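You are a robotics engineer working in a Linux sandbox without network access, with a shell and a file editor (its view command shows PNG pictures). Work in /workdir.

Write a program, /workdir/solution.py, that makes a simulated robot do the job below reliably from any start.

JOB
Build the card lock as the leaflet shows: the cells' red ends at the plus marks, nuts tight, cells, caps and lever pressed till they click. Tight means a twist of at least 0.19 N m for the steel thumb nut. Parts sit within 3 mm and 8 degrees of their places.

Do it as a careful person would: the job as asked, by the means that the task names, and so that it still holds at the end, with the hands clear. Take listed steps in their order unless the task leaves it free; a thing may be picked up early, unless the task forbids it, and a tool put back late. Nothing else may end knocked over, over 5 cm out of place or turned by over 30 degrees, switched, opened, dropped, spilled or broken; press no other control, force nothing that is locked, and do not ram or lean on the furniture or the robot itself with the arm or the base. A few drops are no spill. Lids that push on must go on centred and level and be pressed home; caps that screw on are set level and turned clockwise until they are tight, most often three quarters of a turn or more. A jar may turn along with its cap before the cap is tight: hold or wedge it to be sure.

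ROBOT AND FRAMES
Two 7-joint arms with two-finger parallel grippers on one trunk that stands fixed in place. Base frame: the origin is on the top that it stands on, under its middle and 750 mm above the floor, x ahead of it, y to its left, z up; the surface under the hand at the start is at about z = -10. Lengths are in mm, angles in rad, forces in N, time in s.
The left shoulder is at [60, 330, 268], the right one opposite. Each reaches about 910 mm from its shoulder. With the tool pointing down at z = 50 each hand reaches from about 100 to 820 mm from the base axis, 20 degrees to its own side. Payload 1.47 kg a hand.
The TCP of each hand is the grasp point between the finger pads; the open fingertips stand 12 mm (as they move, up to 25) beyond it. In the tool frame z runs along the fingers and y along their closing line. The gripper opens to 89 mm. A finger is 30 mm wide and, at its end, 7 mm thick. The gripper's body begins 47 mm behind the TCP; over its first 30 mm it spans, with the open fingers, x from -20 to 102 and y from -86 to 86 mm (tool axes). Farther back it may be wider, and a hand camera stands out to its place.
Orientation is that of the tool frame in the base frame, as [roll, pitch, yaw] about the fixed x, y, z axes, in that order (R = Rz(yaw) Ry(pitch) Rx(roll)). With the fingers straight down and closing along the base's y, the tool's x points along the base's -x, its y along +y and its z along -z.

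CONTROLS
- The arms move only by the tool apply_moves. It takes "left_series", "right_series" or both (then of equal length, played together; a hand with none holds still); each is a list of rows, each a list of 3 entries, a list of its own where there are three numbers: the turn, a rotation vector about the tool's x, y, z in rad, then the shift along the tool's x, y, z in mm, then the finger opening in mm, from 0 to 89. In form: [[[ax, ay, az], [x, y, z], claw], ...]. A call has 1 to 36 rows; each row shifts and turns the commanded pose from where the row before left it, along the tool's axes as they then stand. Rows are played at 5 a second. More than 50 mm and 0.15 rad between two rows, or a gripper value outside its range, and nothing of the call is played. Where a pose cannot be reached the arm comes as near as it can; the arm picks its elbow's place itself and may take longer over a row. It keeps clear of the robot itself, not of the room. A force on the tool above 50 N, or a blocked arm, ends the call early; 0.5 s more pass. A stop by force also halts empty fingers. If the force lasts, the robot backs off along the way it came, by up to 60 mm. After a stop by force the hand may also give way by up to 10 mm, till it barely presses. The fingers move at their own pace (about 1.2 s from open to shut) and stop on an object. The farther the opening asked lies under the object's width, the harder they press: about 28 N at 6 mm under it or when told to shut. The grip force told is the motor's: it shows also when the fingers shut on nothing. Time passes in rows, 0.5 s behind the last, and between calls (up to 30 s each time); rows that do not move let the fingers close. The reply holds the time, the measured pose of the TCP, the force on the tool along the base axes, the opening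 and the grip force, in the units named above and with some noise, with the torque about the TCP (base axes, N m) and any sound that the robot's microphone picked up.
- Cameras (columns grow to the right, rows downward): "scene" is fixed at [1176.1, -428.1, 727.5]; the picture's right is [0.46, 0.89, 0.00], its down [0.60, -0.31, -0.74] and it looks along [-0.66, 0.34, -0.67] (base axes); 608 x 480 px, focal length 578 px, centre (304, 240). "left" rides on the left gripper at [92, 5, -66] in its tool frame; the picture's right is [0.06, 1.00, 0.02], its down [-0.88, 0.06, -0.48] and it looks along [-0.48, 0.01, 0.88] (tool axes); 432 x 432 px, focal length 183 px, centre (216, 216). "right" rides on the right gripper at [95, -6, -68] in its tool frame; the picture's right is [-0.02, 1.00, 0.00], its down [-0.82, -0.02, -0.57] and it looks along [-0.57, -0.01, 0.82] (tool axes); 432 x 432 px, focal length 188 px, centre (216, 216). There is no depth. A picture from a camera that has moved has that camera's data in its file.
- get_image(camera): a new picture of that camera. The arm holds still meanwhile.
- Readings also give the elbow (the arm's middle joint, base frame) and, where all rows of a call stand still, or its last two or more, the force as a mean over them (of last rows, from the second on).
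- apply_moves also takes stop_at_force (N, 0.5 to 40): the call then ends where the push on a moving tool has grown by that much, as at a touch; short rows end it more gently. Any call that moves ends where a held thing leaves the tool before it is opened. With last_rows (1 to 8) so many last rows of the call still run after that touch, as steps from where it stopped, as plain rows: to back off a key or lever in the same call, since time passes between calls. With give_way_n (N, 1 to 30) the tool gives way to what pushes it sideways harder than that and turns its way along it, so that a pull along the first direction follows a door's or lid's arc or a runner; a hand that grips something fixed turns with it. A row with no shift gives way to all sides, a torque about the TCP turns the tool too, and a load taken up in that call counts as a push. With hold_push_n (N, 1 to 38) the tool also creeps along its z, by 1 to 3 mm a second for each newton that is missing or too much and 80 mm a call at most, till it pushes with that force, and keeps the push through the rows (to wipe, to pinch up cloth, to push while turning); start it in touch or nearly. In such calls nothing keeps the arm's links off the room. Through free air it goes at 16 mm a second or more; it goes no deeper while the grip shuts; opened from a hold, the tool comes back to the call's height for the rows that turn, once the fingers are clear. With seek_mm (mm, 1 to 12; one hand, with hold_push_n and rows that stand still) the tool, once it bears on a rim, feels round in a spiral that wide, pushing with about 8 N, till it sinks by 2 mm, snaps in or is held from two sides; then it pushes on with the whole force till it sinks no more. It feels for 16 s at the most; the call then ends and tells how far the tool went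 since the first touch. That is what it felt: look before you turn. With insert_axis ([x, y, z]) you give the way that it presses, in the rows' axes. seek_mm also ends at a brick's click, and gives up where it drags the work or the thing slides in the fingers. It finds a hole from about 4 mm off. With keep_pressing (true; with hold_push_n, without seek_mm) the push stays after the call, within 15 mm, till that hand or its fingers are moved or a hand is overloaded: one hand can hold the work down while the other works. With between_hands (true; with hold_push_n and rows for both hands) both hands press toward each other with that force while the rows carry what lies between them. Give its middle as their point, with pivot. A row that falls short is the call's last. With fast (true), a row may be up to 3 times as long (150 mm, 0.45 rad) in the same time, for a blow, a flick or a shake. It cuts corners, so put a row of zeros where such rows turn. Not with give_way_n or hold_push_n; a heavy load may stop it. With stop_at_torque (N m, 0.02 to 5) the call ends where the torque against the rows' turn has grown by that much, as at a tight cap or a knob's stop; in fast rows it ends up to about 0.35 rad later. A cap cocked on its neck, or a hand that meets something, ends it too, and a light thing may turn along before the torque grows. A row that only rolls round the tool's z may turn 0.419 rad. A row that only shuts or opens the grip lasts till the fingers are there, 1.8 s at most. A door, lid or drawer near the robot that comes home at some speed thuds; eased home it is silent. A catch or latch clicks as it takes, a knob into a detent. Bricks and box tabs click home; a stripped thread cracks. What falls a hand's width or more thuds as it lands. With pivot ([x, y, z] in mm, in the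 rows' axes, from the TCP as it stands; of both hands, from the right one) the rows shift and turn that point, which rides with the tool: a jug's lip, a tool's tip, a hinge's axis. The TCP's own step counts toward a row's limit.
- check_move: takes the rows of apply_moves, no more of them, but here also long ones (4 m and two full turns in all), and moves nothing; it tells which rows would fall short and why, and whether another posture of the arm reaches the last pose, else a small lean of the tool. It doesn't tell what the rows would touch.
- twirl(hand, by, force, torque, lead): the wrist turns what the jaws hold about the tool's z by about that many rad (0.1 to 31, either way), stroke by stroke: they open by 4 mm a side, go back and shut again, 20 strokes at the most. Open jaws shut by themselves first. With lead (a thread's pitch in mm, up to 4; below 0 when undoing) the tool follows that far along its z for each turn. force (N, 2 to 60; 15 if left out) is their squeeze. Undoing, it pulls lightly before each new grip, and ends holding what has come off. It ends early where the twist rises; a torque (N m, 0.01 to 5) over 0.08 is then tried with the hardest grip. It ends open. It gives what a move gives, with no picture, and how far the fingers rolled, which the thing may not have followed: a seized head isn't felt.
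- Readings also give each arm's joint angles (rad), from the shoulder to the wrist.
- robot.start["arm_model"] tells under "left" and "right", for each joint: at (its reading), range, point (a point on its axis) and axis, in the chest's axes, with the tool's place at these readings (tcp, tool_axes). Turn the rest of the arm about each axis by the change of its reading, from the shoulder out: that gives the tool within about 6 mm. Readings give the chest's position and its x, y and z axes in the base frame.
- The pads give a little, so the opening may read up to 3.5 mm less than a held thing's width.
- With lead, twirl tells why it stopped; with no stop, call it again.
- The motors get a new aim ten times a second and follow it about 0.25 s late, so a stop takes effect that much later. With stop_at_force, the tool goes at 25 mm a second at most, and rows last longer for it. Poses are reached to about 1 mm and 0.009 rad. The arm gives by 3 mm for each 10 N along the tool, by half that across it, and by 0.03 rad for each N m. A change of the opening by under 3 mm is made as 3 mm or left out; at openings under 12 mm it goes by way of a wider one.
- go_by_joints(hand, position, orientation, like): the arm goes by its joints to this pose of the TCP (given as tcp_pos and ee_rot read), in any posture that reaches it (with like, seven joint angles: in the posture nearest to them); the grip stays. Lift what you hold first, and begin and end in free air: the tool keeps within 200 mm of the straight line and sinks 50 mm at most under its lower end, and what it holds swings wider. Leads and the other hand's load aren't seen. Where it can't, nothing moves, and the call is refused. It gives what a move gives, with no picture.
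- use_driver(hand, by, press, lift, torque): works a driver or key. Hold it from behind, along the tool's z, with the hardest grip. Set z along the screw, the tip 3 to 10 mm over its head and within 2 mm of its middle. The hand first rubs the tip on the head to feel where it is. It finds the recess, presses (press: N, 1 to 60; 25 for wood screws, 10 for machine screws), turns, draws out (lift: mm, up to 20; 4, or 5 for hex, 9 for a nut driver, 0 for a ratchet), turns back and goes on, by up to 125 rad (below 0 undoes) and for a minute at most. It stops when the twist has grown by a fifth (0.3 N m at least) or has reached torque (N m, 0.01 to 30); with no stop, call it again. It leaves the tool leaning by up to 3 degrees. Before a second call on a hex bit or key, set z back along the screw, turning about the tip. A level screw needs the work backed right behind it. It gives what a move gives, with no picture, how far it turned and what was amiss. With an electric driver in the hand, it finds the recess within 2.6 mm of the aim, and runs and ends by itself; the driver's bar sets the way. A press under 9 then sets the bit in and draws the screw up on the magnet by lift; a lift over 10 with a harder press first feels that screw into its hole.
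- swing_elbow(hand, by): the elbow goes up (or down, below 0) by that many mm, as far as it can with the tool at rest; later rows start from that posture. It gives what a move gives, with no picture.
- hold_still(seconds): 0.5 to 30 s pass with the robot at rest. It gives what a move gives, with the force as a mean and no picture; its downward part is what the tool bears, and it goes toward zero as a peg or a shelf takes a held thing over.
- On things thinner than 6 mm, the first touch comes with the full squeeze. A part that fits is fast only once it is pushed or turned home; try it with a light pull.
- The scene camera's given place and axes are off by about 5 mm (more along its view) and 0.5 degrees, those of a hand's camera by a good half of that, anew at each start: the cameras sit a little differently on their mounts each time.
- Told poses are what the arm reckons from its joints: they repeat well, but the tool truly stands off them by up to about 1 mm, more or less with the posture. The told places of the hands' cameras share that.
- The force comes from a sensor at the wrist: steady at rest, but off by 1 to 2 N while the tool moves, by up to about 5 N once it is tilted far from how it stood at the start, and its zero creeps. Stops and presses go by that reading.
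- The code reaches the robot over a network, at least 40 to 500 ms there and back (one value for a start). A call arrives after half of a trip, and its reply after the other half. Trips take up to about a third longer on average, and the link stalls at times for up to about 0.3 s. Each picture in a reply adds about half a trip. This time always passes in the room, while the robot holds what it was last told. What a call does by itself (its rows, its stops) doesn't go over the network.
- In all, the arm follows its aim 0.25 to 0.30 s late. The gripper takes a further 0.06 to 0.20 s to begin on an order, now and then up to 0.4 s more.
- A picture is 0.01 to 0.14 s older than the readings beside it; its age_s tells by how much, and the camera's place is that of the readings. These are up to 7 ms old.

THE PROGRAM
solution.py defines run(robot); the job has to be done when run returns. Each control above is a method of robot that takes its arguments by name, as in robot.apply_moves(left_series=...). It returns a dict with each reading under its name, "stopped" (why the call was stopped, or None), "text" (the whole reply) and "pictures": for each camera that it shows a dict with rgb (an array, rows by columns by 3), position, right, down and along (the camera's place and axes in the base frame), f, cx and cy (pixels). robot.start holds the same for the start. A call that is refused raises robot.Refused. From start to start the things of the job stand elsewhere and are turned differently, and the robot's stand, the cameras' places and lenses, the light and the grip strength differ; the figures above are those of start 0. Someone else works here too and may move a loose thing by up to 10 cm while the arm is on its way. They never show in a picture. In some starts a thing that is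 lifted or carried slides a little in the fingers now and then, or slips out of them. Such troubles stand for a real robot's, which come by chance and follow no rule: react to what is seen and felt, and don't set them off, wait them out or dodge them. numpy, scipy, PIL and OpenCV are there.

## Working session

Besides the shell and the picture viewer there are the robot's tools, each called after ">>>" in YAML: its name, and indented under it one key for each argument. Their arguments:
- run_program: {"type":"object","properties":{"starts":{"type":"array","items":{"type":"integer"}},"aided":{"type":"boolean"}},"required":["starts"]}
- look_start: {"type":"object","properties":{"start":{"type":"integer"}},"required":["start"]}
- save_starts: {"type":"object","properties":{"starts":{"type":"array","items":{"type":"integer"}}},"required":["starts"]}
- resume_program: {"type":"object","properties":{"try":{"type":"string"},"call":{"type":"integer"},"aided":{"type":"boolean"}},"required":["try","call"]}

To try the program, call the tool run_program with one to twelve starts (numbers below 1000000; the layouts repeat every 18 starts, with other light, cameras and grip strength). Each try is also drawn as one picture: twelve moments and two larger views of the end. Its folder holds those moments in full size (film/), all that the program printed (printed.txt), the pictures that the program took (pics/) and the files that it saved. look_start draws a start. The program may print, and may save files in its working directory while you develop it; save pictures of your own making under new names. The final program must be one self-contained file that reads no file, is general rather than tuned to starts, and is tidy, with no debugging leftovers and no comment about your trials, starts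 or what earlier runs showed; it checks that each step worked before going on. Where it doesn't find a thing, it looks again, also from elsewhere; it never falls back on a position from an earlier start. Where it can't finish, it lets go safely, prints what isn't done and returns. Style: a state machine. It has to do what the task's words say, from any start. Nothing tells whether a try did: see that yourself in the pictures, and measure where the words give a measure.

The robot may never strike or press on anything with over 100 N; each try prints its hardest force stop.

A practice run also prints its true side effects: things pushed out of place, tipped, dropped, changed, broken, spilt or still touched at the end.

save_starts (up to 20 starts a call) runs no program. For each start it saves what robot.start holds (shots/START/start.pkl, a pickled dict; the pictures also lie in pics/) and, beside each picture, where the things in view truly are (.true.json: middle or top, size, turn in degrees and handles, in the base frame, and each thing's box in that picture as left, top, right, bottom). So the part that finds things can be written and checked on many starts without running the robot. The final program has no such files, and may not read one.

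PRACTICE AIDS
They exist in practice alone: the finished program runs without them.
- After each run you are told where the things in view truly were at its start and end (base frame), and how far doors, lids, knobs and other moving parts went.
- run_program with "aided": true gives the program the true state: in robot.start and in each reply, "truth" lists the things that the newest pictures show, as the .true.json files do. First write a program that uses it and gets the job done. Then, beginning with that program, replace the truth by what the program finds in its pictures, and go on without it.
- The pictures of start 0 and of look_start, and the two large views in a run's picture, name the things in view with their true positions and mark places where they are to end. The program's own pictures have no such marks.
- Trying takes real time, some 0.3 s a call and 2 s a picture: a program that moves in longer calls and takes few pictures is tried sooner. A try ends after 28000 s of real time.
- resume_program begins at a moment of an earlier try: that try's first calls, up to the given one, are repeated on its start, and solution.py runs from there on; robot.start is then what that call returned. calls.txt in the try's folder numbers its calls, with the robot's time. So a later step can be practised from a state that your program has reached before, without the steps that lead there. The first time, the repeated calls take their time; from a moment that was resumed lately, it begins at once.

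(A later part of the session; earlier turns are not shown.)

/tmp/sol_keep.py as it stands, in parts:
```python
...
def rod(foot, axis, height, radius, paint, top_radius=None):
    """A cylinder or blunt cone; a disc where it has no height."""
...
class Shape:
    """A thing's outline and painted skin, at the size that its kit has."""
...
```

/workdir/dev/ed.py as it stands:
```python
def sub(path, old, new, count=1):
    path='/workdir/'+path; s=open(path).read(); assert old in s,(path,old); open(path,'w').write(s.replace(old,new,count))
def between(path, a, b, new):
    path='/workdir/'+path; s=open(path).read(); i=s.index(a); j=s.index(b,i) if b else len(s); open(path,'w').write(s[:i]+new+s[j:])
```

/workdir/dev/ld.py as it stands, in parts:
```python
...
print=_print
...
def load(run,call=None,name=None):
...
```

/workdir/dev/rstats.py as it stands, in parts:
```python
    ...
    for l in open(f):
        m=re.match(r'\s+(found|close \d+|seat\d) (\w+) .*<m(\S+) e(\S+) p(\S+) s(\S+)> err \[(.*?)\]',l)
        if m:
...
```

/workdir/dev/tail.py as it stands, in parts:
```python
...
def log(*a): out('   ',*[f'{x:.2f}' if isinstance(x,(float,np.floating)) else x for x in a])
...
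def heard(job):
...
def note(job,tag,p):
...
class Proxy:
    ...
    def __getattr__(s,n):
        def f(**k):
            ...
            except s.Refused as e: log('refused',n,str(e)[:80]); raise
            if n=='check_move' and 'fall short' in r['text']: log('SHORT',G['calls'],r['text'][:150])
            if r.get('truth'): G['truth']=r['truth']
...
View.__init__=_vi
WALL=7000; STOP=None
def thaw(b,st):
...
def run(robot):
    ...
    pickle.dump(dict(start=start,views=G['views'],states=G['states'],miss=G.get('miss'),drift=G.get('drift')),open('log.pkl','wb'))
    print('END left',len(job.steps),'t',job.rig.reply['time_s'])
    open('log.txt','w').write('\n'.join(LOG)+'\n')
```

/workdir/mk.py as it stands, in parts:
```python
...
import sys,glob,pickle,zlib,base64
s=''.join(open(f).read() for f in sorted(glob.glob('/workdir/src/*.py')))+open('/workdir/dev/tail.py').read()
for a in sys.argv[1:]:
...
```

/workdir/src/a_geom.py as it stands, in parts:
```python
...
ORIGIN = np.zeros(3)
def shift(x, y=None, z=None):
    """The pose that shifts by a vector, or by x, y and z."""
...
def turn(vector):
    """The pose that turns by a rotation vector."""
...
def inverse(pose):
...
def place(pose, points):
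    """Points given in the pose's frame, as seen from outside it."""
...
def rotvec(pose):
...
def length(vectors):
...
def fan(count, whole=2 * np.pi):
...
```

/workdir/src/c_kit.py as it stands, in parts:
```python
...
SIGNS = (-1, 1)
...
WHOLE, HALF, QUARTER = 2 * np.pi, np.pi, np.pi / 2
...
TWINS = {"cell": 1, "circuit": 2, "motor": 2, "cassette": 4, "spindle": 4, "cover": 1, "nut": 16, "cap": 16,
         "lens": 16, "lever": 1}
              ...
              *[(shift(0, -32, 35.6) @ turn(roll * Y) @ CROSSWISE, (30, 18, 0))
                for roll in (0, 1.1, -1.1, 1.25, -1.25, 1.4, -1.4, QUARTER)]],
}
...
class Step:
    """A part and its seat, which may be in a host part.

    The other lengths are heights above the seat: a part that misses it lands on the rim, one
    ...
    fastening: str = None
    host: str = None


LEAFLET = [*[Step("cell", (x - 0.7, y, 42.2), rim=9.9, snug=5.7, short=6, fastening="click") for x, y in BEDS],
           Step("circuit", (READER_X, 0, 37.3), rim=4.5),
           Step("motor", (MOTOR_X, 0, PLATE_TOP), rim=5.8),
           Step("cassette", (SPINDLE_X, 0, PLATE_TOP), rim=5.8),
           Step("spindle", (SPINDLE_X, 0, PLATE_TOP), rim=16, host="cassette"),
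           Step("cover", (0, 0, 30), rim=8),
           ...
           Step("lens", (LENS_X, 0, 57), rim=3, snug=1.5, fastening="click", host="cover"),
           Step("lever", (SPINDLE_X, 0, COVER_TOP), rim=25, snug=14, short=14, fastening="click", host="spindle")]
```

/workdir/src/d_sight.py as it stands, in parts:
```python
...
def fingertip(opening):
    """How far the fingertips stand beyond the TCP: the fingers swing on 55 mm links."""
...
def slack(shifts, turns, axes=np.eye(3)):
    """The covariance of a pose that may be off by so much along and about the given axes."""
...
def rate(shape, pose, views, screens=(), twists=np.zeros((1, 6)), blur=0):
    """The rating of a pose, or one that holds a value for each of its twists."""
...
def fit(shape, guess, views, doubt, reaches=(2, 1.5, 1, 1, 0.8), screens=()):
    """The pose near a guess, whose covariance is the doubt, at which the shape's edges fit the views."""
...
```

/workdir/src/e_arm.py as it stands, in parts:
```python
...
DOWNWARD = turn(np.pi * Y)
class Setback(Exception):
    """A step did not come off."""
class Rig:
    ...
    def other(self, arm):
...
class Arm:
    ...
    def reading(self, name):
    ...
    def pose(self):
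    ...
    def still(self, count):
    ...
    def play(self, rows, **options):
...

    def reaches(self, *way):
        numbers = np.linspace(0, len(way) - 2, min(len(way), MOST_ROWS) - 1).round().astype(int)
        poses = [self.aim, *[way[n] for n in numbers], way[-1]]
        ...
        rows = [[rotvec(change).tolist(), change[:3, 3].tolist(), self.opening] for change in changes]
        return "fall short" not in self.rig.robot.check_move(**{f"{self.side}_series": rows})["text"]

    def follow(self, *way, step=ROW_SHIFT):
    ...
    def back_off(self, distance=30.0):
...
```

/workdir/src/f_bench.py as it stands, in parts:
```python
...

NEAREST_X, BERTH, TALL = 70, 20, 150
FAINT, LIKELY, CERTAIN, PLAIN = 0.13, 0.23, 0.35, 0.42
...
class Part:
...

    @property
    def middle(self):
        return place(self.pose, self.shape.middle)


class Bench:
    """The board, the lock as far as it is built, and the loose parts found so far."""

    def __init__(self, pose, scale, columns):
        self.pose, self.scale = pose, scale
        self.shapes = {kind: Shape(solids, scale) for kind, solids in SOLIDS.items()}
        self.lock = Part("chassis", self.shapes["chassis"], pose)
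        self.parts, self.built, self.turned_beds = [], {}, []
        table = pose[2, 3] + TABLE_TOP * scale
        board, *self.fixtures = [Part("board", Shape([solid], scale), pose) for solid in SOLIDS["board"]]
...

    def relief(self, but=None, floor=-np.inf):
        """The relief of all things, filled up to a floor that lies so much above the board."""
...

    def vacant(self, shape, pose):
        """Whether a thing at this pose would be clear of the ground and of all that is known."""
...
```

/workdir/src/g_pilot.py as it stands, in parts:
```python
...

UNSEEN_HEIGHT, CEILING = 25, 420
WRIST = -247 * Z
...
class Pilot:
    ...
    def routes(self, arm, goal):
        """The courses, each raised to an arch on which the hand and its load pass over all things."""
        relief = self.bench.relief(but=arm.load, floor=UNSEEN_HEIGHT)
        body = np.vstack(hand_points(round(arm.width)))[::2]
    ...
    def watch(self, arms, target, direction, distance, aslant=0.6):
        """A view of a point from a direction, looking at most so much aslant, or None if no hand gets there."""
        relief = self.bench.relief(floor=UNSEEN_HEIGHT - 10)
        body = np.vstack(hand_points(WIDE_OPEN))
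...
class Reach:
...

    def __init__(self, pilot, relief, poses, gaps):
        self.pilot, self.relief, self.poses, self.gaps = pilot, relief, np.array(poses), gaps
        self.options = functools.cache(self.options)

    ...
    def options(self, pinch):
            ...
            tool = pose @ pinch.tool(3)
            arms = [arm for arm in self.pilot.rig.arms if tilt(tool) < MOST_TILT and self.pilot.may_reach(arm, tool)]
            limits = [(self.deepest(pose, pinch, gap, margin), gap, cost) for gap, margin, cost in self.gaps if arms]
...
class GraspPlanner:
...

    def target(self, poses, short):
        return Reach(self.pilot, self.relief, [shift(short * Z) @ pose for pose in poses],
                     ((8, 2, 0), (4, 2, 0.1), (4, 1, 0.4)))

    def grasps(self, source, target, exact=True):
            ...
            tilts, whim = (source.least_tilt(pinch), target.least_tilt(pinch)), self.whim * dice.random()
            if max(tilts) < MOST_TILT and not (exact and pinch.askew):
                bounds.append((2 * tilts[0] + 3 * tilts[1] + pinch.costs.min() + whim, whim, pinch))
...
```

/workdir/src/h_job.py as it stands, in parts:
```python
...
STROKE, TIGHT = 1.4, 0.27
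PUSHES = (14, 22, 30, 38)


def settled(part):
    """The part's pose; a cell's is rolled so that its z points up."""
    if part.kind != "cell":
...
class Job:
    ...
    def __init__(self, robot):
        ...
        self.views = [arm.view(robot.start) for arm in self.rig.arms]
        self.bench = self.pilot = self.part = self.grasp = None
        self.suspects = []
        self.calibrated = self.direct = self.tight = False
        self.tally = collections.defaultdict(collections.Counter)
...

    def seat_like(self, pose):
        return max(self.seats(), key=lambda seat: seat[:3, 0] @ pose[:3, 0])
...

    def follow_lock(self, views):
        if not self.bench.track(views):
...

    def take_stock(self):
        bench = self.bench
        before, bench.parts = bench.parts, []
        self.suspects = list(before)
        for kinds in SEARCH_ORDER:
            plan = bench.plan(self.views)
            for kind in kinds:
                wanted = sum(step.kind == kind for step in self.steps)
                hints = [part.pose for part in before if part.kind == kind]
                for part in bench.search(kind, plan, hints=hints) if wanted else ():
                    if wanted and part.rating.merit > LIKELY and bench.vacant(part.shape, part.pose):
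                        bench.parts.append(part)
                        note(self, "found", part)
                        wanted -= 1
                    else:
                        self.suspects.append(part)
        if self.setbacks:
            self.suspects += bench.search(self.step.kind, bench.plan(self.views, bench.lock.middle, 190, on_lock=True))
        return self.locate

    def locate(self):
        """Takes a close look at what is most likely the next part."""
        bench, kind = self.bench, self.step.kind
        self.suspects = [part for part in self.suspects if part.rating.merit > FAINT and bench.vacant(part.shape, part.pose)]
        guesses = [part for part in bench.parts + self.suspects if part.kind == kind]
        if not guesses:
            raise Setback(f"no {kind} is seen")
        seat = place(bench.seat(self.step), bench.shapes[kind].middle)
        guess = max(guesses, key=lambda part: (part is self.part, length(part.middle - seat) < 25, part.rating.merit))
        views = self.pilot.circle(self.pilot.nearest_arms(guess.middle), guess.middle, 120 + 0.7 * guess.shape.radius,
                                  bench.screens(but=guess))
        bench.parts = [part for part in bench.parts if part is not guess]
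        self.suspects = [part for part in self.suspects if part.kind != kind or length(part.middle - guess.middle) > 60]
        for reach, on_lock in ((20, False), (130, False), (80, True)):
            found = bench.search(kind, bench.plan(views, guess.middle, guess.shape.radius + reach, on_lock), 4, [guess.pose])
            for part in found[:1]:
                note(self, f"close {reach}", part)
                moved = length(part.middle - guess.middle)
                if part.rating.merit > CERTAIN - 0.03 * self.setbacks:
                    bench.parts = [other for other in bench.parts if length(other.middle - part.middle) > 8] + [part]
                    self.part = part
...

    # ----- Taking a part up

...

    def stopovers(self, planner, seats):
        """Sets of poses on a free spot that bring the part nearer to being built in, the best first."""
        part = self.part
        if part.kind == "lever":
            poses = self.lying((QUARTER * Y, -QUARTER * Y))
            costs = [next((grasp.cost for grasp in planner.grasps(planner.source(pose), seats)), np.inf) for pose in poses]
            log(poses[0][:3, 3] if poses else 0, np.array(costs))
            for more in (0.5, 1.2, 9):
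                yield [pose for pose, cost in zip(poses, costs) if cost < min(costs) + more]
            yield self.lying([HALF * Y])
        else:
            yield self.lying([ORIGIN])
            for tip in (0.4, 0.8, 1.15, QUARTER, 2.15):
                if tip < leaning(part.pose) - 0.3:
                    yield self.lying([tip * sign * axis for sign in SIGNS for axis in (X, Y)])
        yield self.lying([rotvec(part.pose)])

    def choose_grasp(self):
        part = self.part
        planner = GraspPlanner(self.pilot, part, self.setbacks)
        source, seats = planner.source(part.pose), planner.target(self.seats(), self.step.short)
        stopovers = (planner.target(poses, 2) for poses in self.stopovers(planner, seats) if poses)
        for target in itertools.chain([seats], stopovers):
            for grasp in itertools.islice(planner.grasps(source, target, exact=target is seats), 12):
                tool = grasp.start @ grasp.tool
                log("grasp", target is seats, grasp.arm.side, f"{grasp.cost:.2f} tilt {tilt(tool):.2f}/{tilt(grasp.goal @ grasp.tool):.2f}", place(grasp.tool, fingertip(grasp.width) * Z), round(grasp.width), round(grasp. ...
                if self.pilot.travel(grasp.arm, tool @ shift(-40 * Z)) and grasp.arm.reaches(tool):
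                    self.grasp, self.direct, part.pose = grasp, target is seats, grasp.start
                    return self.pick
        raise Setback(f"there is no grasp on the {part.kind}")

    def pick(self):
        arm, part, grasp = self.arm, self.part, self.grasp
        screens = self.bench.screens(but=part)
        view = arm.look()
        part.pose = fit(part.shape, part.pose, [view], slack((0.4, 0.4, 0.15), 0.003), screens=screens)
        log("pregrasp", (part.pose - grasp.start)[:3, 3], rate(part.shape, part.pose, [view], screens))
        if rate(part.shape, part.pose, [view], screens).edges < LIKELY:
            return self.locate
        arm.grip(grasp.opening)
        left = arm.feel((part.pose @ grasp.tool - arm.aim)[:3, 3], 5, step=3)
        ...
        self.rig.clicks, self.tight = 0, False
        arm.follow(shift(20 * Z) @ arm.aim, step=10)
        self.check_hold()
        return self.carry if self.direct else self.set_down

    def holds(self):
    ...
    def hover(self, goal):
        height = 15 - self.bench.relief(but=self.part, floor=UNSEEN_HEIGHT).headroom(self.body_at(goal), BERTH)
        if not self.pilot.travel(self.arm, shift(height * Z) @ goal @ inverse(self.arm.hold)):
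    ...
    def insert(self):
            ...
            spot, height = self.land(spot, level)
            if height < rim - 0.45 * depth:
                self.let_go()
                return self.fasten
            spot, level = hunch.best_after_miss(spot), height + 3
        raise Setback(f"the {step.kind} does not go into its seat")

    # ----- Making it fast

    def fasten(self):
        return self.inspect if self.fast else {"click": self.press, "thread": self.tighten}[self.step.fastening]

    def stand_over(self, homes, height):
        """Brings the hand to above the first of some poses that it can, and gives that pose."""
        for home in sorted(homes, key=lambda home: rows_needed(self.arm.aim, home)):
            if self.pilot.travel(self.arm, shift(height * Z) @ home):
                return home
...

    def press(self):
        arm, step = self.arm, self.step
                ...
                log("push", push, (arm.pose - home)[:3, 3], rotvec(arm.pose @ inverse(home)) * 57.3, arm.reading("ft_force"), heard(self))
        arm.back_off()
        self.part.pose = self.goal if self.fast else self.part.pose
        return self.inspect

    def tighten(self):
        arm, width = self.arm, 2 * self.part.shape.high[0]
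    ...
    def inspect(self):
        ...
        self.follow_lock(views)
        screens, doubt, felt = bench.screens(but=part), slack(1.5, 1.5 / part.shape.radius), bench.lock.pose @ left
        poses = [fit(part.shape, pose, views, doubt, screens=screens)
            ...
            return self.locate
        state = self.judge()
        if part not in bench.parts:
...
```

```bash
cd /workdir && export OMP_NUM_THREADS=1; cat > /tmp/e.py <<'E'
exec(open('/workdir/dev/ed.py').read())
J='src/h_job.py'
between(J,'    def take_stock(self):','    # ----- Taking a part up','''    def take_stock(self):
        bench = self.bench
        before, bench.parts = bench.parts, []
        self.suspects = list(before)
        for kinds in SEARCH_ORDER:
            plan = bench.plan(self.views)
            for kind in kinds:
                wanted = sum(step.kind == kind for step in self.steps)
                hints = [part.pose for part in before if part.kind == kind]
                most = 4 + wanted + 3 * self.setbacks * (kind == self.step.kind)
                for part in bench.search(kind, plan, most, hints) if wanted else ():
                    if wanted and part.rating.merit > LIKELY and bench.vacant(part.shape, part.pose):
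                        bench.parts.append(part)
                        note(self, "found", part)
                        wanted -= 1
                    else:
                        self.suspects.append(part)
        if self.setbacks:
            self.suspects += bench.search(self.step.kind, bench.plan(self.views, bench.lock.middle, 190, on_lock=True), 6)
            self.suspects.append(bench.caught(self.step, nearest_views(self.views, self.seat_middle, (), 4)))
        return self.locate

    def locate(self):
        """Takes a close look at what is most likely the next part."""
        bench, kind = self.bench, self.step.kind
        self.suspects = [part for part in self.suspects if part.rating.merit > FAINT and bench.vacant(part.shape, part.pose)
                         or self.at_seat(part) and part.rating.edges > LIKELY]
        guesses = [part for part in bench.parts + self.suspects if part.kind == kind]
        if not guesses:
            raise Setback(f"no {kind} is seen")
        guess = max(guesses, key=lambda part: (part is self.part, self.at_seat(part), part.rating.merit))
        bench.lose(guess)
        views = self.pilot.circle(self.pilot.nearest_arms(guess.middle), guess.middle, 120 + 0.7 * guess.shape.radius,
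                                  bench.screens())
        self.suspects = [part for part in self.suspects if part.kind != kind or length(part.middle - guess.middle) > 40]
        for part, sureness in self.findings(guess, views):
            note(self, f"close {round(100 * sureness)}", part)
            moved = length(part.middle - guess.middle)
            if sureness > CERTAIN:
                bench.find(part)
                self.part = part
                return self.judge if moved < 30 else self.locate
            if moved > 40 and sureness > LIKELY:
                self.suspects.append(part)
        if any(part.kind == kind and part.rating.merit > LIKELY - 0.03 * self.setbacks for part in self.suspects):
            return self.locate
        raise Setback(f"the {kind} is not where it was seen")

    def findings(self, guess, views):
        """What close views show in the seat, near a guess, farther off and on the lock, and how sure each is."""
        bench, lenience = self.bench, 0.03 + 0.02 * min(self.setbacks, 2)
        if self.at_seat(guess):
            self.follow_lock(views)
            part = bench.caught(self.step, views)
            yield part, part.rating.edges + 0.03
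        for reach, on_lock in ((20, False), (130, False), (80, True)):
            plan = bench.plan(views, guess.middle, guess.shape.radius + reach, on_lock)
            for part in bench.search(guess.kind, plan, 3, [guess.pose])[:1]:
                yield part, part.rating.merit + lenience * (not on_lock)

    def judge(self):
        """Goes on by how the part lies to its seat."""
        part, step = self.part, self.step
        part.pose = settled(part)
        off = inverse(max(self.seats(), key=lambda seat: seat[:3, 0] @ part.pose[:3, 0])) @ part.pose
        askew = leaning(off) if TWINS[step.kind] > 4 else length(rotvec(off))
        if length(off[:3, 3]) < 25: log("SEAT", part.kind, off[:3, 3], askew * 57.3, part.rating, self.fast)
        if self.fast and max(length(off[:3, 3]) / 2.7, askew / 0.13) < (2 if step.fastening else 1):
            self.bench.build_in(part, step)
            self.rig.clicks, self.tight = 0, False
            return self.locate
        if not (self.fast or step.topples) and length(off[:2, 3]) < 3 and off[2, 3] < step.rim - 1 and askew < 0.2:
            return self.fasten
        return self.choose_grasp

''')
between(J,'    def seat_like(self','    def follow_lock','''    @property
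    def seat_middle(self):
        return place(self.bench.seat(self.step), self.bench.shapes[self.step.kind].middle)

    def at_seat(self, part):
        off = (part.pose - self.bench.seat(self.step))[:3, 3]
        return part.kind == self.step.kind and length(off[:2]) < 10 and abs(off[2]) < self.step.rim + 3

    @property
    def goal(self):
        """The seat, turned as the grasp was chosen for."""
        return self.bench.seat(self.step) @ self.twist

''')
sub(J,'''        self.bench = self.pilot = self.part = self.grasp = None
        self.suspects = []
        self.calibrated = self.direct = self.tight = False''','''        self.bench = self.pilot = self.part = self.grasp = self.twist = None
        self.suspects = []
        self.errand = SEAT
        self.calibrated = self.tight = False''')
sub(J,'''PUSHES = (14, 22, 30, 38)
''','''PUSHES = (14, 22, 30, 38)

# What a part is taken up for: to be built in, to be perched on its seat for a better grasp, or to be set down.
SEAT, PERCH, STOPOVER = range(3)
''')
between(J,'    def stopovers(self','    def pick(self','''    def stopovers(self, planner, seats):
        """Sets of poses on a free spot that bring the part nearer to being built in, the best first."""
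        part = self.part
        if self.step.topples:
            poses = self.lying((QUARTER * Y, -QUARTER * Y))
            costs = [next((grasp.cost for grasp in planner.grasps(planner.source(pose), seats)), np.inf) for pose in poses]
            log(poses[0][:3, 3] if poses else 0, np.array(costs))
            for more in (0.5, 1.2, 9):
                yield [pose for pose, cost in zip(poses, costs) if cost < min(costs) + more]
        else:
            yield self.lying([ORIGIN])
            for tip in (0.4, 0.8, 1.15, QUARTER, 2.15):
                if tip < leaning(part.pose) - 0.3:
                    yield self.lying([tip * sign * axis for sign in SIGNS for axis in (X, Y)])
        yield self.lying([rotvec(part.pose)])

    def errands(self, planner):
        """What the part may be taken up for, each with its target, the best first."""
        step = self.step
        seats = planner.target(self.seats(), step.short, 0.05 if step.topples else MOST_TILT)
        yield SEAT, seats
        if step.topples:
            for yaws in ((0, 1, -1), (2, -2, 3, -3), range(12)):
                seats = planner.target([self.bench.seat(step) @ turn(yaw * WHOLE / 12 * Z) for yaw in yaws], step.snug)
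                yield PERCH, seats
        yield from ((STOPOVER, planner.target(poses, 2)) for poses in self.stopovers(planner, seats) if poses)

    def choose_grasp(self):
        part = self.part
        planner = GraspPlanner(self.pilot, part, self.setbacks)
        source = planner.source(part.pose)
        for errand, target in self.errands(planner):
            for grasp in itertools.islice(planner.grasps(source, target, exact=errand != STOPOVER), 12):
                tool = grasp.start @ grasp.tool
                log("grasp", errand, grasp.arm.side, f"{grasp.cost:.2f} tilt {tilt(tool):.2f}/{tilt(grasp.goal @ grasp.tool):.2f}", place(grasp.tool, fingertip(grasp.width) * Z), round(grasp.width), round(grasp.opening - grasp.width), round(grasp.release - grasp.width))
                if self.pilot.travel(grasp.arm, tool @ shift(-40 * Z)) and grasp.arm.reaches(tool):
                    self.grasp, self.errand, part.pose = grasp, errand, grasp.start
                    self.twist = turn(rotvec(inverse(self.bench.seat(self.step)) @ grasp.goal))
                    return self.pick
        raise Setback(f"there is no grasp on the {part.kind}")

''')
sub(J,'''        arm.follow(shift(20 * Z) @ arm.aim, step=10)
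        self.check_hold()
        return self.carry if self.direct else self.set_down
''','''        if self.step.topples and self.errand == SEAT and self.at_seat(part) and arm.reaches(self.goal @ grasp.tool):
            return self.straighten
        arm.follow(shift(20 * Z) @ arm.aim, step=10)
        self.check_hold()
        return self.set_down if self.errand == STOPOVER else self.carry
''')
sub(J,'''            if height < rim - 0.45 * depth:
                self.let_go()
                return self.fasten
            spot, level = hunch.best_after_miss(spot), height + 3
        raise Setback(f"the {step.kind} does not go into its seat")
''','''            if height < rim - 0.45 * depth:
                return self.push_home if step.topples and self.errand == SEAT else self.release
            spot, level = hunch.best_after_miss(spot), height + 3
        raise Setback(f"the {step.kind} does not go into its seat")

    def straighten(self):
        """Sets a part right that is perched on its seat, without taking it off."""
        self.arm.follow(shift(5 * Z) @ self.goal @ inverse(self.arm.hold), step=2)
        self.follow_lock([self.check_hold()])
        return self.push_home if self.land(ORIGIN, 5)[1] < self.step.rim / 2 else self.carry

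    def release(self):
        self.let_go()
        return self.locate if self.errand == PERCH else self.fasten
''')
between(J,'    def press(self):','    def tighten(self','''    def push_till_click(self):
        for push in PUSHES:
            if not self.fast:
                self.arm.play(self.arm.still(10), hold_push_n=push)
                log("push", push, (self.arm.pose - self.arm.aim)[:3, 3], rotvec(self.arm.pose @ inverse(self.arm.aim)) * 57.3, self.arm.reading("ft_force"), heard(self))
        if self.fast:
            self.part.pose = self.goal

    def push_home(self):
        """Pushes the load home while the fingers still keep it straight."""
        arm = self.arm
        self.push_till_click()
        arm.grip(self.grasp.release)
        arm.load = None
        arm.back_off(40)
        return self.fasten

    def press(self):
        """Presses the part home with the shut fingers."""
        arm, step = self.arm, self.step
        top = self.bench.seat(step) @ shift((self.part.shape.high[2] + fingertip(0)) * Z)
        home = self.stand_over([top @ turn(yaw * Z) @ DOWNWARD for yaw in fan(4)], step.rim + 12)
        arm.grip(0)
        arm.feel((home - arm.aim)[:3, 3] - 4 * Z, 3, step=2)
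        log("touch", (arm.pose - home)[:3, 3], arm.reading("ft_force"))
        self.push_till_click()
        arm.back_off()
        return self.inspect

''')
between(J,'        screens, doubt, felt = bench.screens(but=part)','        state = self.judge()','''        screens = bench.screens(but=part)
        part.pose = fit(part.shape, bench.lock.pose @ left, views, slack(1.5, 1.5 / part.shape.radius), screens=screens)
        part.rating = rate(part.shape, part.pose, views, screens)
        note(self, "seat0", part)
        caught = bench.caught(self.step, views, but=part)
        if caught.rating.edges > part.rating.edges + 0.06:
            part.pose, part.rating = caught.pose, caught.rating
            note(self, "seat1", part)
        if part.rating.edges < LIKELY + 0.04:
            return self.locate
''')
sub(J,'''            arm.back_off()
        return self.survey if''','''            arm.back_off()
        if self.part in (self.bench.parts if self.bench else ()):
            self.bench.shun(self.part)
        return self.survey if''')
B='src/f_bench.py'
sub(B,'self.parts, self.built, self.turned_beds = [], {}, []','self.parts, self.built, self.turned_beds, self.shunned = [], {}, [], []')
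between(B,'    def relief(self, but','    def vacant(','''    def relief(self, but=None):
        return Relief(self.ground.heights, self.things(but))

    def skyline(self, but=None, floor=UNSEEN_HEIGHT):
        """The relief for a passing hand: it is filled up to a floor above the board, and has the shunned places."""
        return Relief(np.maximum(self.ground.heights, self.pose[2, 3] + floor), self.things(but) + self.shunned)

    def shun(self, part):
        """Till a part is found again, passing hands keep clear of all places to which it could have swung."""
        top = place(part.pose, part.shape.hull)[:, 2].max() + 5
        self.shunned.append(Part("room", Shape([rod(ORIGIN, -Z, 50, 2 * part.shape.radius, "steel")]), shift(*part.middle[:2], top)))

    def lose(self, part):
        self.parts = [other for other in self.parts if other is not part]
        self.shun(part)

    def find(self, part):
        self.parts = [other for other in self.parts if length(other.middle - part.middle) > 8] + [part]
        self.shunned = []

''')
sub(B,'NEAREST_X, BERTH, TALL = 70, 20, 150','NEAREST_X, BERTH, TALL, UNSEEN_HEIGHT = 70, 20, 150, 25')
P='src/g_pilot.py'
sub(P,'UNSEEN_HEIGHT, CEILING = 25, 420','CEILING = 420')
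sub(P,'self.bench.relief(but=arm.load, floor=UNSEEN_HEIGHT)','self.bench.skyline(but=arm.load)')
sub(P,'self.bench.relief(floor=UNSEEN_HEIGHT - 10)','self.bench.skyline(floor=UNSEEN_HEIGHT - 10)')
sub(J,'self.bench.relief(but=self.part, floor=UNSEEN_HEIGHT)','self.bench.skyline(but=self.part)')
sub(P,'''    def __init__(self, pilot, relief, poses, gaps):
        self.pilot, self.relief, self.poses, self.gaps = pilot, relief, np.array(poses), gaps
''','''    def __init__(self, pilot, relief, poses, gaps, most_tilt=MOST_TILT):
        self.pilot, self.relief, self.poses, self.gaps, self.most_tilt = pilot, relief, np.array(poses), gaps, most_tilt
''')
sub(P,'if tilt(tool) < MOST_TILT and self.pilot.may_reach','if tilt(tool) < self.most_tilt and self.pilot.may_reach')
sub(P,'''    def target(self, poses, short):''','''    def target(self, poses, short, most_tilt=MOST_TILT):''')
sub(P,'''((8, 2, 0), (4, 2, 0.1), (4, 1, 0.4)))''','''((8, 2, 0), (4, 2, 0.1), (4, 1, 0.4)), most_tilt)''')
sub(P,'if max(tilts) < MOST_TILT and not','if tilts[0] < source.most_tilt and tilts[1] < target.most_tilt and not')
K='src/c_kit.py'
sub(K,'for roll in (0, 1.1,','for roll in (1.1,')
sub(K,'''    host: str = None
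''','''    host: str = None
    topples: bool = False
''')
sub(K,'rim=25, snug=14, short=14, fastening="click", host="spindle")','rim=25, snug=4, fastening="click", host="spindle", topples=True)')
sub(K,'''    """A part and its seat, which may be in a host part.
''','''    """A part and its seat, which may be in a host part. A part that topples is held till it is fast.
''')
sub('dev/rstats.py',r'close \d+',r'close -?\d+')
E
python /tmp/e.py; grep -n "floor=\|seat_like\|self.direct" src/*.py; python mk.py; cat dev/tlever.py
```

```text
src/f_bench.py:198:    def skyline(self, but=None, floor=UNSEEN_HEIGHT):
src/g_pilot.py:137:        relief = self.bench.skyline(floor=UNSEEN_HEIGHT - 10)
exec(open('/workdir/dev/lib.py').read())
import json
class R: pass
def bench_of(n):
    r=R(); r.start=pickle.load(open(f'/workdir/shots/{n}/start.pkl','rb')); rig=Rig(r)
    try: C=pickle.load(open(f'/workdir/shots/{n}/C.pkl','rb'))
    except Exception:
        V=[View(r.start['pictures'][a.side],a.camera,a.width) for a in rig.arms]
        C=next(Plan(V,(450,0),450,Relief(2.0),[]).sightings(Shape(SOLIDS['chassis'],.96),RESTS['chassis'][0])); pickle.dump(C,open(f'/workdir/shots/{n}/C.pkl','wb'))
    return rig,Bench(C,.96,[(60,330),(60,-330),(0,0)])
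if __name__=='__main__':
  for n in map(int,sys.argv[1:]):
    rig,B=bench_of(n); P=Pilot(rig,B); out=f'{n}: {B.pose[:2,3].round()} yaw {np.degrees(np.arctan2(B.pose[1,0],B.pose[0,0])):.0f}'
    for st in LEAFLET[:-1]:
        p=Part(st.kind,B.shapes[st.kind],B.seat(st)); B.parts.append(p); B.build_in(p,st)
    st=LEAFLET[-1]; p=Part('lever',B.shapes['lever'],shift(900,900,0)); B.parts.append(p); G=GraspPlanner(P,p); T=G.target([B.seat(st)],st.short)
    spots,room=B.free_spots(p)
    d=np.array([length((spots-a.chain.shoulder)[:,:2]) for a in rig.arms])
    spot=spots[np.argmax(np.minimum(room,p.shape.radius+25)-0.1*np.abs(d-480).max(0))]
    for tip in (QUARTER*Y,-QUARTER*Y):
        t=time.time(); gs=[]
        for yaw in fan(12):
            pose=shift(spot)@turn(yaw*Z)@turn(tip)@shift(-p.shape.middle); pose=shift((spot[2]-place(pose,p.shape.hull)[:,2].min())*Z)@pose
            gs+=G.grasps(G.source(pose),T)[:1]
        if gs:
            g=min(gs,key=lambda g:g.cost); out+=f' | {len(gs)} {g.arm.side[0]} c{g.cost:.1f} t{np.degrees(tilt(g.start@g.tool)):.0f}/{np.degrees(tilt(g.goal@g.tool)):.0f} tip{place(g.tool,[0,0,fingertip(g.width)]).round()} {time.time()-t:.0f}s'
        else: out+=f' | NONE {time.time()-t:.0f}s'
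    print(out,flush=True)
```

```bash
cd /workdir && export OMP_NUM_THREADS=1; cat > dev/tlever.py <<'E'
exec(open('/workdir/dev/ld.py').read())
log=lambda *a:None
for run in sys.argv[1:]:
    d=pickle.load(open(f'/workdir/runs/{run}/log.pkl','rb')); c=[s for s in d['states'] if s['name']=='locate'][0]['call']
    job,view,st,d=load(run,c,'locate'); B=job.bench
    B.parts=[p for p in B.parts if p.kind=='lever']; job.part=p=B.parts[0]
    for st in LEAFLET[:-1]:
        q=Part(st.kind,B.shapes[st.kind],B.seat(st)); B.parts.append(q); B.build_in(q,st)
    o=f'{run} {p.middle.round()}'
    for _ in range(4):
        t=time.time(); G_=GraspPlanner(job.pilot,p,0); S=G_.source(p.pose); g=None
        for e,T in job.errands(G_):
            g=next(G_.grasps(S,T,e!=STOPOVER),None)
            if g: break
        if not g: o+=' NONE'; break
        o+=f' | {"SPO"[e]} {g.arm.side[0]} c{g.cost:.1f} t{np.degrees(tilt(g.start@g.tool)):.0f}/{np.degrees(tilt(g.goal@g.tool)):.0f} {place(g.tool,[0,0,fingertip(g.width)]).round().astype(int)} {time.time()-t:.0f}s'
        if e==SEAT: break
        if e==PERCH: o+=f' y{np.degrees(rotvec(inverse(B.seat(job.step))@g.goal)[2]):.0f}'
        p.pose=g.goal@turn(.16*X) if e==PERCH else shift(-2*Z)@g.goal
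    print(o,flush=True)
E
python dev/tlever.py 024_start{0,1,2,3,4,5} > /tmp/o1 & python dev/tlever.py 024_start{11,13} 022_start{6,8,9,17}; wait; cat /tmp/o1
```

```text
024_start11 [ 200. -144.   13.] | P l c5.7 t11/81 [  0 -31  35] 1s y0 | S r c0.6 t9/0 [ 0  0 30] 0s
024_start13 [ 287. -270.   21.] | P r c6.8 t21/72 [ -1 -30  33] 2s y30 | S l c0.5 t9/0 [ 0  0 27] 0s
022_start6 [ 245. -257.   13.] | O l c0.9 t2/0 [-8  0  6] 18s | P r c5.6 t13/80 [ -3 -31  34] 1s y30 | S l c0.5 t9/0 [ 0  0 30] 0s
022_start8 [ 192. -261.   11.] | O l c3.2 t20/18 [ -5 -30  35] 18s | P r c5.6 t13/80 [ -3 -30  33] 2s y30 | S l c0.5 t9/0 [ 0  0 28] 0s
022_start9 [ 152. -189.   15.] | P r c6.4 t29/64 [ -3 -37  33] 2s y0 | S l c0.6 t9/0 [ 0  0 29] 0s
022_start17 [ 255. -274.   24.] | S l c0.3 t2/0 [ 0  0 29] 1s
024_start0 [862. -79.  13.] | O r c4.5 t36/36 [1 0 1] 13s | P r c5.1 t10/80 [ -6 -31  34] 1s y-90 | S l c0.7 t9/0 [ 0  0 30] 0s
024_start1 [ 194. -189.   20.] | P l c6.4 t10/80 [ -3 -41  35] 3s y-30 | S l c0.6 t9/0 [ 0  0 30] 0s
024_start2 [ 209. -354.   22.] | O r c4.2 t17/36 [ 2  0 13] 16s | P l c5.2 t10/80 [  5 -31  34] 0s y30 | S l c0.7 t9/0 [ 0  0 30] 0s
024_start3 [ 237. -269.   20.] | P r c7.2 t19/72 [  0 -31  34] 2s y30 | S l c0.5 t9/0 [ 0  0 29] 0s
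024_start4 [ 141. -218.   15.] | P l c6.0 t19/73 [ -5 -31  32] 1s y-30 | S l c0.7 t9/0 [ 0  0 27] 0s
024_start5 [ 257. -207.   20.] | P r c6.8 t20/72 [ -2 -30  32] 3s y30 | S l c0.6 t9/0 [ 0  0 27] 0s
```

```bash
cd /workdir && cat runs/02*/log.txt | grep SHORT | sed -E 's/.*\(row [0-9]+: //; s/[0-9.]+/N/g' | cut -d';' -f1,3 | cut -c1-110 | awk -F';' '{print $1 ";" substr($2,1,22)}' | sort | uniq -c | sort -rn | head -24; grep -rh "posture" runs/0*/printed.txt | sed -E 's/.*rad; //; s/[0-9.]+/N/g' | cut -c1-150 | sort | uniq -c | sort -rn | head
```

```text
     15 the arm would meet the other arm; another posture of th
      7 the arm would meet the robot's body; no clear posture reac
      7 the arm would meet the robot's body; another posture of th
      2 the arm would meet the ;
      1 the arm would meet the robot's body; another pos
      1 the arm would meet the robot's body; another po
      1 the arm would meet the robot's body; a
      1 the arm would meet the robot's body; 
      1 the arm would meet the robot's body;
      1 t;
      1 joint N, N at its end (N is at the shoulder); another p
      1 joint N, N at its end (N is at the shoulder);
      3 no clear posture reaches the last pose from here)
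      1 no clear posture reaches the last pose from here)', 'truth': [{'name': 'spring cassette', 'centre': [N, -N, N], 'size': [N, N, N], 'yaw': N, 'tilt': N
```

```bash
cd /workdir && export OMP_NUM_THREADS=1; cat > /tmp/e.py <<'E'
exec(open('/workdir/dev/ed.py').read())
sub('src/e_arm.py','''    def reaches(self, *way):
''','''    def rehearse(self, *way):
        """What the robot says of a way through some poses."""
''')
sub('src/e_arm.py','''        return "fall short" not in self.rig.robot.check_move(**{f"{self.side}_series": rows})["text"]
''','''        return self.rig.robot.check_move(**{f"{self.side}_series": rows})["text"]

    def reaches(self, *way):
        return "fall short" not in self.rehearse(*way)

    def has_room_at(self, pose):
        return "no clear posture" not in self.rehearse(pose)
''')
sub('src/h_job.py','''                if self.pilot.travel(grasp.arm, tool @ shift(-40 * Z)) and grasp.arm.reaches(tool):
''','''                if (self.pilot.travel(grasp.arm, tool @ shift(-40 * Z)) and grasp.arm.reaches(tool)
                        and grasp.arm.has_room_at(grasp.goal @ grasp.tool)):
''')
sub('dev/tail.py',"print('END left',len(job.steps),'t',job.rig.reply['time_s'])","import resource; print('END left',len(job.steps),'t',job.rig.reply['time_s'],'MB',resource.getrusage(0).ru_maxrss//1024)")
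sub('dev/tail.py',"r['text'][:150])","r['text'][r['text'].find('(row'):][:150])")
sub('dev/tail.py',"WALL=7000","WALL=10000")
E
python /tmp/e.py; python mk.py
```

```text
(no output)
```

>>> run_program:
  starts: [0,2,4,7,8,10,12,13]
  aided: true

```text
start 0: the program ran to its end; ended at 2037 s after 1129 calls; force stops 0; side effects: none; picture: runs/025_start0/film.png
truly, at the start (base frame, mm): spring cassette middle [290.0, -158.0, 10.0], turned 70.0 degrees; square spindle middle [859.0, 107.0, 28.0], turned -176.0 degrees; clutch motor middle [502.0, 132.0, 13.0], turned 29.0 degrees; reader circuit middle [829.0, 37.0, 10.0], turned 35.0 degrees; bronze lock cover middle [618.0, -135.0, 17.0], turned 155.0 degrees; lock cell middle [268.0, 76.0, 9.0], turned 11.0 degrees; lock cell middle [337.0, 106.0, 9.0], turned 180.0 degrees; lock cell middle [274.0, 43.0, 9.0], turned -177.0 degrees; lock cell middle [357.0, 47.0, 9.0], turned -177.0 degrees; steel thumb nut middle [306.0, -28.0, 10.0], turned -69.0 degrees; steel thumb nut middle [363.0, -18.0, 10.0], turned -21.0 degrees; round reader cap middle [632.0, 140.0, 9.0], turned 72.0 degrees; green signal lens middle [384.0, -151.0, 9.0], turned -6.0 degrees; door lever middle [862.0, -80.0, 13.0], turned -55.0 degrees; lock chassis middle [568.0, 45.0, 40.0], turned 3.0 degrees; card lock leaflet middle [581.0, 300.0, 120.0], turned 3.0 degrees
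truly, at the end (base frame, mm): spring cassette middle [667.0, 51.0, 42.0], turned -177.0 degrees; square spindle middle [667.0, 50.0, 60.0], turned -177.0 degrees; bronze lock cover middle [569.0, 45.0, 46.0], turned 3.0 degrees; steel thumb nut middle [440.0, 39.0, 68.0], turned 26.0 degrees; steel thumb nut middle [697.0, 52.0, 68.0], turned -167.0 degrees; round reader cap middle [588.0, 46.0, 65.0], turned 81.0 degrees; green signal lens middle [549.0, 44.0, 66.0], turned -51.0 degrees; door lever middle [862.0, -80.0, 13.0], turned -55.0 degrees
[354] Setback: the fingers missed the circuit.
[467] Setback: the circuit is not where it was seen.
[1122] Setback: the lens does not go into its seat.
[1122] Setback: there is no place for the lens.
[1122] Setback: there is no place for the lens.
[1122] Setback: there is no place for the lens.
[1122] Setback: there is no place for the lens.
[1122] Setback: there is no place for the lens.
[1129] Not done: lens, lever.
[1129] END left 2 t 2037.0 MB 489

start 2: the program ran to its end; ended at 1786 s after 992 calls; force stops 0; side effects: none; picture: runs/025_start2/film.png
truly, at the start (base frame, mm): spring cassette middle [483.0, -30.0, 19.0], turned -83.0 degrees; square spindle middle [456.0, -380.0, 37.0], turned -83.0 degrees; clutch motor middle [492.0, -227.0, 22.0], turned 48.0 degrees; reader circuit middle [500.0, -334.0, 19.0], turned 55.0 degrees; bronze lock cover middle [287.0, -112.0, 26.0], turned 87.0 degrees; lock cell middle [432.0, 194.0, 18.0], turned 82.0 degrees; lock cell middle [445.0, 97.0, 18.0], turned -79.0 degrees; lock cell middle [380.0, 176.0, 18.0], turned 94.0 degrees; lock cell middle [378.0, 105.0, 18.0], turned 75.0 degrees; steel thumb nut middle [301.0, 179.0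, 19.0], turned 150.0 degrees; steel thumb nut middle [323.0, 128.0, 19.0], turned -171.0 degrees; round reader cap middle [203.0, 222.0, 18.0], turned 157.0 degrees; green signal lens middle [152.0, 70.0, 6.0], turned 135.0 degrees; door lever middle [187.0, -342.0, 17.0], turned -116.0 degrees; lock chassis middle [401.0, -107.0, 49.0], turned -87.0 degrees; card lock leaflet middle [656.0, -34.0, 132.0], turned -87.0 degrees
truly, at the end (base frame, mm): bronze lock cover middle [402.0, -107.0, 55.0], turned -87.0 degrees; steel thumb nut middle [409.0, -234.0, 77.0], turned 34.0 degrees; steel thumb nut middle [394.0, 21.0, 77.0], turned 11.0 degrees; round reader cap middle [403.0, -126.0, 74.0], turned 163.0 degrees; green signal lens middle [401.0, -87.0, 74.0], turned 139.0 degrees; door lever middle [361.0, -207.0, 92.0], turned -86.0 degrees
[992] The lock is built.
[992] END left 0 t 1785.9 MB 469

start 4: the program ran to its end; ended at 1918 s after 975 calls; force stops 0; side effects: none; picture: runs/025_start4/film.png
truly, at the start (base frame, mm): spring cassette middle [431.0, -81.0, 16.0], turned 93.0 degrees; square spindle middle [415.0, -212.0, 33.0], turned -101.0 degrees; clutch motor middle [448.0, 61.0, 19.0], turned -32.0 degrees; reader circuit middle [338.0, -270.0, 12.0], turned -22.0 degrees; bronze lock cover middle [221.0, 32.0, 23.0], turned 93.0 degrees; lock cell middle [439.0, 346.0, 15.0], turned 88.0 degrees; lock cell middle [418.0, 266.0, 15.0], turned -108.0 degrees; lock cell middle [367.0, 343.0, 15.0], turned 92.0 degrees; lock cell middle [381.0, 268.0, 15.0], turned 88.0 degrees; steel thumb nut middle [340.0, 405.0, 7.0], turned 81.0 degrees; steel thumb nut middle [322.0, 271.0, 16.0], turned 89.0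 degrees; round reader cap middle [198.0, 370.0, 15.0], turned 127.0 degrees; green signal lens middle [113.0, 207.0, 4.0], turned -166.0 degrees; door lever middle [140.0, -218.0, 14.0], turned -136.0 degrees; lock chassis middle [363.0, 69.0, 45.0], turned -92.0 degrees; card lock leaflet middle [611.0, 50.0, 127.0], turned -93.0 degrees
truly, at the end (base frame, mm): bronze lock cover middle [364.0, 70.0, 51.0], turned -92.0 degrees; steel thumb nut middle [360.0, -51.0, 72.0], turned -11.0 degrees; round reader cap middle [364.0, 52.0, 68.0], turned 149.0 degrees; green signal lens middle [365.0, 89.0, 68.0], turned 157.0 degrees; door lever middle [317.0, -21.0, 86.0], turned -92.0 degrees
[975] The lock is built.
[975] END left 0 t 1917.9 MB 472

start 7: the program ran to its end; ended at 1882 s after 1015 calls; force stops 0; side effects: none; picture: runs/025_start7/film.png
truly, at the start (base frame, mm): spring cassette middle [523.0, -185.0, 13.0], turned 166.0 degrees; square spindle middle [474.0, -326.0, 31.0], turned -95.0 degrees; clutch motor middle [341.0, -177.0, 16.0], turned -7.0 degrees; reader circuit middle [343.0, -306.0, 13.0], turned 135.0 degrees; bronze lock cover middle [193.0, -21.0, 15.0], turned 92.0 degrees; lock cell middle [469.0, 255.0, 12.0], turned 79.0 degrees; lock cell middle [479.0, 140.0, 12.0], turned -67.0 degrees; lock cell middle [434.0, 267.0, 12.0], turned 89.0 degrees; lock cell middle [432.0, 178.0, 12.0], turned 100.0 degrees; steel thumb nut middle [352.0, 183.0, 13.0], turned 138.0 degrees; steel thumb nut middle [392.0, 145.0, 13.0], turned 122.0 degrees; round reader cap middle [272.0, 245.0, 12.0], turned -92.0 degrees; green signal lens middle [327.0, 146.0, 12.0], turned 38.0 degrees; door lever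 middle [213.0, -242.0, 14.0], turned 165.0 degrees; lock chassis middle [423.0, -45.0, 43.0], turned -89.0 degrees; card lock board middle [379.0, -46.0, 13.0], turned -89.0 degrees
truly, at the end (base frame, mm): bronze lock cover middle [423.0, -45.0, 50.0], turned -89.0 degrees; steel thumb nut middle [420.0, 83.0, 72.0], turned 47.0 degrees; steel thumb nut middle [425.0, -173.0, 72.0], turned 134.0 degrees; round reader cap middle [423.0, -65.0, 68.0], turned 21.0 degrees; green signal lens middle [422.0, -26.0, 68.0], turned 61.0 degrees; door lever middle [378.0, -144.0, 87.0], turned -89.0 degrees
[1015] The lock is built.
[1015] END left 0 t 1881.7 MB 467

start 8: the program ran to its end; ended at 2353 s after 1276 calls; force stops 0; side effects: none; picture: runs/025_start8/film.png
truly, at the start (base frame, mm): spring cassette middle [385.0, -224.0, 13.0], turned 105.0 degrees; square spindle middle [473.0, -277.0, 30.0], turned 4.0 degrees; clutch motor middle [364.0, -181.0, 15.0], turned 63.0 degrees; reader circuit middle [317.0, -281.0, 13.0], turned 20.0 degrees; bronze lock cover middle [288.0, 99.0, 19.0], turned -90.0 degrees; lock cell middle [485.0, 267.0, 12.0], turned 84.0 degrees; lock cell middle [482.0, 180.0, 12.0], turned -91.0 degrees; lock cell middle [454.0, 289.0, 12.0], turned 76.0 degrees; lock cell middle [443.0, 195.0, 12.0], turned 86.0 degrees; steel thumb nut middle [383.0, 234.0, 12.0], turned 86.0 degrees; steel thumb nut middle [360.0, 207.0, 12.0], turned 92.0 degrees; round reader cap middle [260.0, 370.0, 1.0], turned -22.0 degrees; green signal lens middle [194.0, 12.0, 1.0], turned 69.0 degrees; door lever middle [192.0, -261.0, 10.0], turned 123.0 degrees; lock chassis middle [416.0, -5.0, 41.0], turned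 -94.0 degrees; card lock board middle [374.0, -2.0, 12.0], turned -94.0 degrees
truly, at the end (base frame, mm): bronze lock cover middle [416.0, -4.0, 47.0], turned -94.0 degrees; steel thumb nut middle [424.0, 118.0, 69.0], turned -120.0 degrees; steel thumb nut middle [408.0, -128.0, 69.0], turned 21.0 degrees; round reader cap middle [415.0, -23.0, 65.0], turned 65.0 degrees; green signal lens middle [418.0, 14.0, 65.0], turned 139.0 degrees; door lever middle [365.0, -95.0, 83.0], turned -94.0 degrees
[641] Setback: the right hand did not arrive: stopped in row 10 (right hand): the held thing left the tool; the commanded pose is now the measured one.
[722] Setback: the nut is not where it was seen.
[1276] The lock is built.
[1276] END left 0 t 2352.5 MB 521

start 10: the program ran to its end; ended at 1988 s after 935 calls; force stops 0; side effects: none; picture: runs/025_start10/film.png
truly, at the start (base frame, mm): spring cassette middle [450.0, -168.0, 16.0], turned 169.0 degrees; square spindle middle [500.0, -204.0, 32.0], turned -173.0 degrees; clutch motor middle [334.0, 72.0, 18.0], turned -31.0 degrees; reader circuit middle [515.0, -282.0, 11.0], turned 9.0 degrees; bronze lock cover middle [274.0, 42.0, 22.0], turned -88.0 degrees; lock cell middle [458.0, 345.0, 15.0], turned 88.0 degrees; lock cell middle [463.0, 259.0, 15.0], turned -86.0 degrees; lock cell middle [377.0, 343.0, 15.0], turned 86.0 degrees; lock cell middle [387.0, 247.0, 15.0], turned -89.0 degrees; steel thumb nut middle [338.0, 356.0, 15.0], turned -95.0 degrees; steel thumb nut middle [336.0, 243.0, 15.0], turned 176.0 degrees; round reader cap middle [264.0, 393.0, 3.0], turned 74.0 degrees; green signal lens middle [180.0, 196.0, 3.0], turned -100.0 degrees; door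 lever middle [295.0, -176.0, 18.0], turned -40.0 degrees; lock chassis middle [410.0, 52.0, 44.0], turned -86.0 degrees; card lock board middle [368.0, 49.0, 15.0], turned -86.0 degrees
truly, at the end (base frame, mm): bronze lock cover middle [405.0, 51.0, 50.0], turned -83.0 degrees; steel thumb nut middle [391.0, 173.0, 71.0], turned -125.0 degrees; steel thumb nut middle [419.0, -71.0, 71.0], turned -33.0 degrees; round reader cap middle [407.0, 32.0, 68.0], turned 171.0 degrees; green signal lens middle [403.0, 70.0, 68.0], turned -157.0 degrees; door lever middle [371.0, -48.0, 86.0], turned -83.0 degrees
[935] The lock is built.
[935] END left 0 t 1987.6 MB 457

start 12: the program ran to its end; ended at 1837 s after 976 calls; force stops 0; side effects: none; picture: runs/025_start12/film.png
truly, at the start (base frame, mm): spring cassette middle [206.0, 231.0, 12.0], turned -179.0 degrees; square spindle middle [486.0, -277.0, 29.0], turned 172.0 degrees; clutch motor middle [453.0, -223.0, 15.0], turned 12.0 degrees; reader circuit middle [372.0, -318.0, 12.0], turned 68.0 degrees; bronze lock cover middle [192.0, -28.0, 19.0], turned 89.0 degrees; lock cell middle [425.0, 268.0, 11.0], turned 95.0 degrees; lock cell middle [409.0, 197.0, 11.0], turned -83.0 degrees; lock cell middle [370.0, 272.0, 11.0], turned 88.0 degrees; lock cell middle [375.0, 183.0, 11.0], turned 95.0 degrees; steel thumb nut middle [305.0, 333.0, 0.0], turned -107.0 degrees; steel thumb nut middle [309.0, 186.0, 12.0], turned -17.0 degrees; round reader cap middle [336.0, -227.0, 11.0], turned -85.0 degrees; door lever middle [267.0, -281.0, 15.0], turned 162.0 degrees; card lock leaflet middle [623.0, 31.0, 125.0], turned -90.0 degrees; lock chassis middle [381.0, -21.0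, 41.0], turned -85.0 degrees; card lock board middle [339.0, -25.0, 12.0], turned -85.0 degrees
truly, at the end (base frame, mm): bronze lock cover middle [381.0, -21.0, 47.0], turned -85.0 degrees; steel thumb nut middle [393.0, -144.0, 68.0], turned -155.0 degrees; steel thumb nut middle [370.0, 103.0, 68.0], turned 26.0 degrees; round reader cap middle [383.0, -40.0, 65.0], turned 122.0 degrees; green signal lens middle [380.0, -2.0, 65.0], turned 1.0 degrees; door lever middle [345.0, -120.0, 83.0], turned -84.0 degrees
[976] The lock is built.
[976] END left 0 t 1837.1 MB 487

start 13: the program ran to its end; ended at 1373 s after 964 calls; force stops 0; side effects: none; picture: runs/025_start13/film.png
truly, at the start (base frame, mm): spring cassette middle [492.0, -235.0, 18.0], turned -3.0 degrees; square spindle middle [468.0, -311.0, 34.0], turned -28.0 degrees; clutch motor middle [489.0, -79.0, 20.0], turned 95.0 degrees; reader circuit middle [373.0, -357.0, 13.0], turned -135.0 degrees; bronze lock cover middle [188.0, -163.0, 19.0], turned -93.0 degrees; lock cell middle [485.0, 259.0, 17.0], turned 79.0 degrees; lock cell middle [452.0, 195.0, 17.0], turned -87.0 degrees; lock cell middle [395.0, 248.0, 17.0], turned 97.0 degrees; lock cell middle [413.0, 188.0, 17.0], turned -84.0 degrees; steel thumb nut middle [359.0, 324.0, 10.0], turned 39.0 degrees; steel thumb nut middle [363.0, 203.0, 17.0], turned 29.0 degrees; round reader cap middle [296.0, 347.0, 6.0], turned 57.0 degrees; green signal lens middle [283.0, 149.0, 17.0], turned 114.0 degrees; door lever middle [288.0, -269.0, 20.0], turned 154.0 degrees; lock chassis middle [408.0, -11.0, 46.0], turned -88.0 degrees; card lock board middle [366.0, -13.0, 17.0], turned -88.0 degrees
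truly, at the end (base frame, mm): spring cassette middle [492.0, -235.0, 18.0], turned -3.0 degrees; square spindle middle [468.0, -311.0, 34.0], turned -28.0 degrees; clutch motor middle [403.0, -104.0, 57.0], turned -128.0 degrees; reader circuit middle [409.0, -30.0, 52.0], turned -88.0 degrees; bronze lock cover middle [188.0, -163.0, 19.0], turned -93.0 degrees; lock cell middle [394.0, 25.0, 49.0], turned -87.0 degrees; lock cell middle [392.0, 77.0, 49.0], turned -88.0 degrees; lock cell middle [417.0, 78.0, 49.0], turned -87.0 degrees; lock cell middle [419.0, 26.0, 49.0], turned -88.0 degrees; steel thumb nut middle [359.0, 324.0, 10.0], turned 39.0 degrees; steel thumb nut middle [363.0, 203.0, 17.0], turned 29.0 degrees; round reader cap middle [296.0, 347.0, 6.0], turned 57.0 degrees; green signal lens middle [283.0, 149.0, 17.0], turned 114.0 degrees; door lever middle [288.0, -269.0, 20.0], turned 154.0 degrees
[407] Setback: the left hand did not arrive: stopped in row 26 (left hand): the held thing left the tool; the commanded pose is now the measured one.
[507] Setback: the motor is not where it was seen.
[623] Setback: there is no grasp on the motor.
[749] Setback: the motor is not where it was seen.
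[853] Setback: the motor is not where it was seen.
[961] Setback: the motor is not where it was seen.
[964] Not done: motor, cassette, spindle, cover, nut, nut, cap, lens, lever.
[964] END left 9 t 1373.2 MB 478
```

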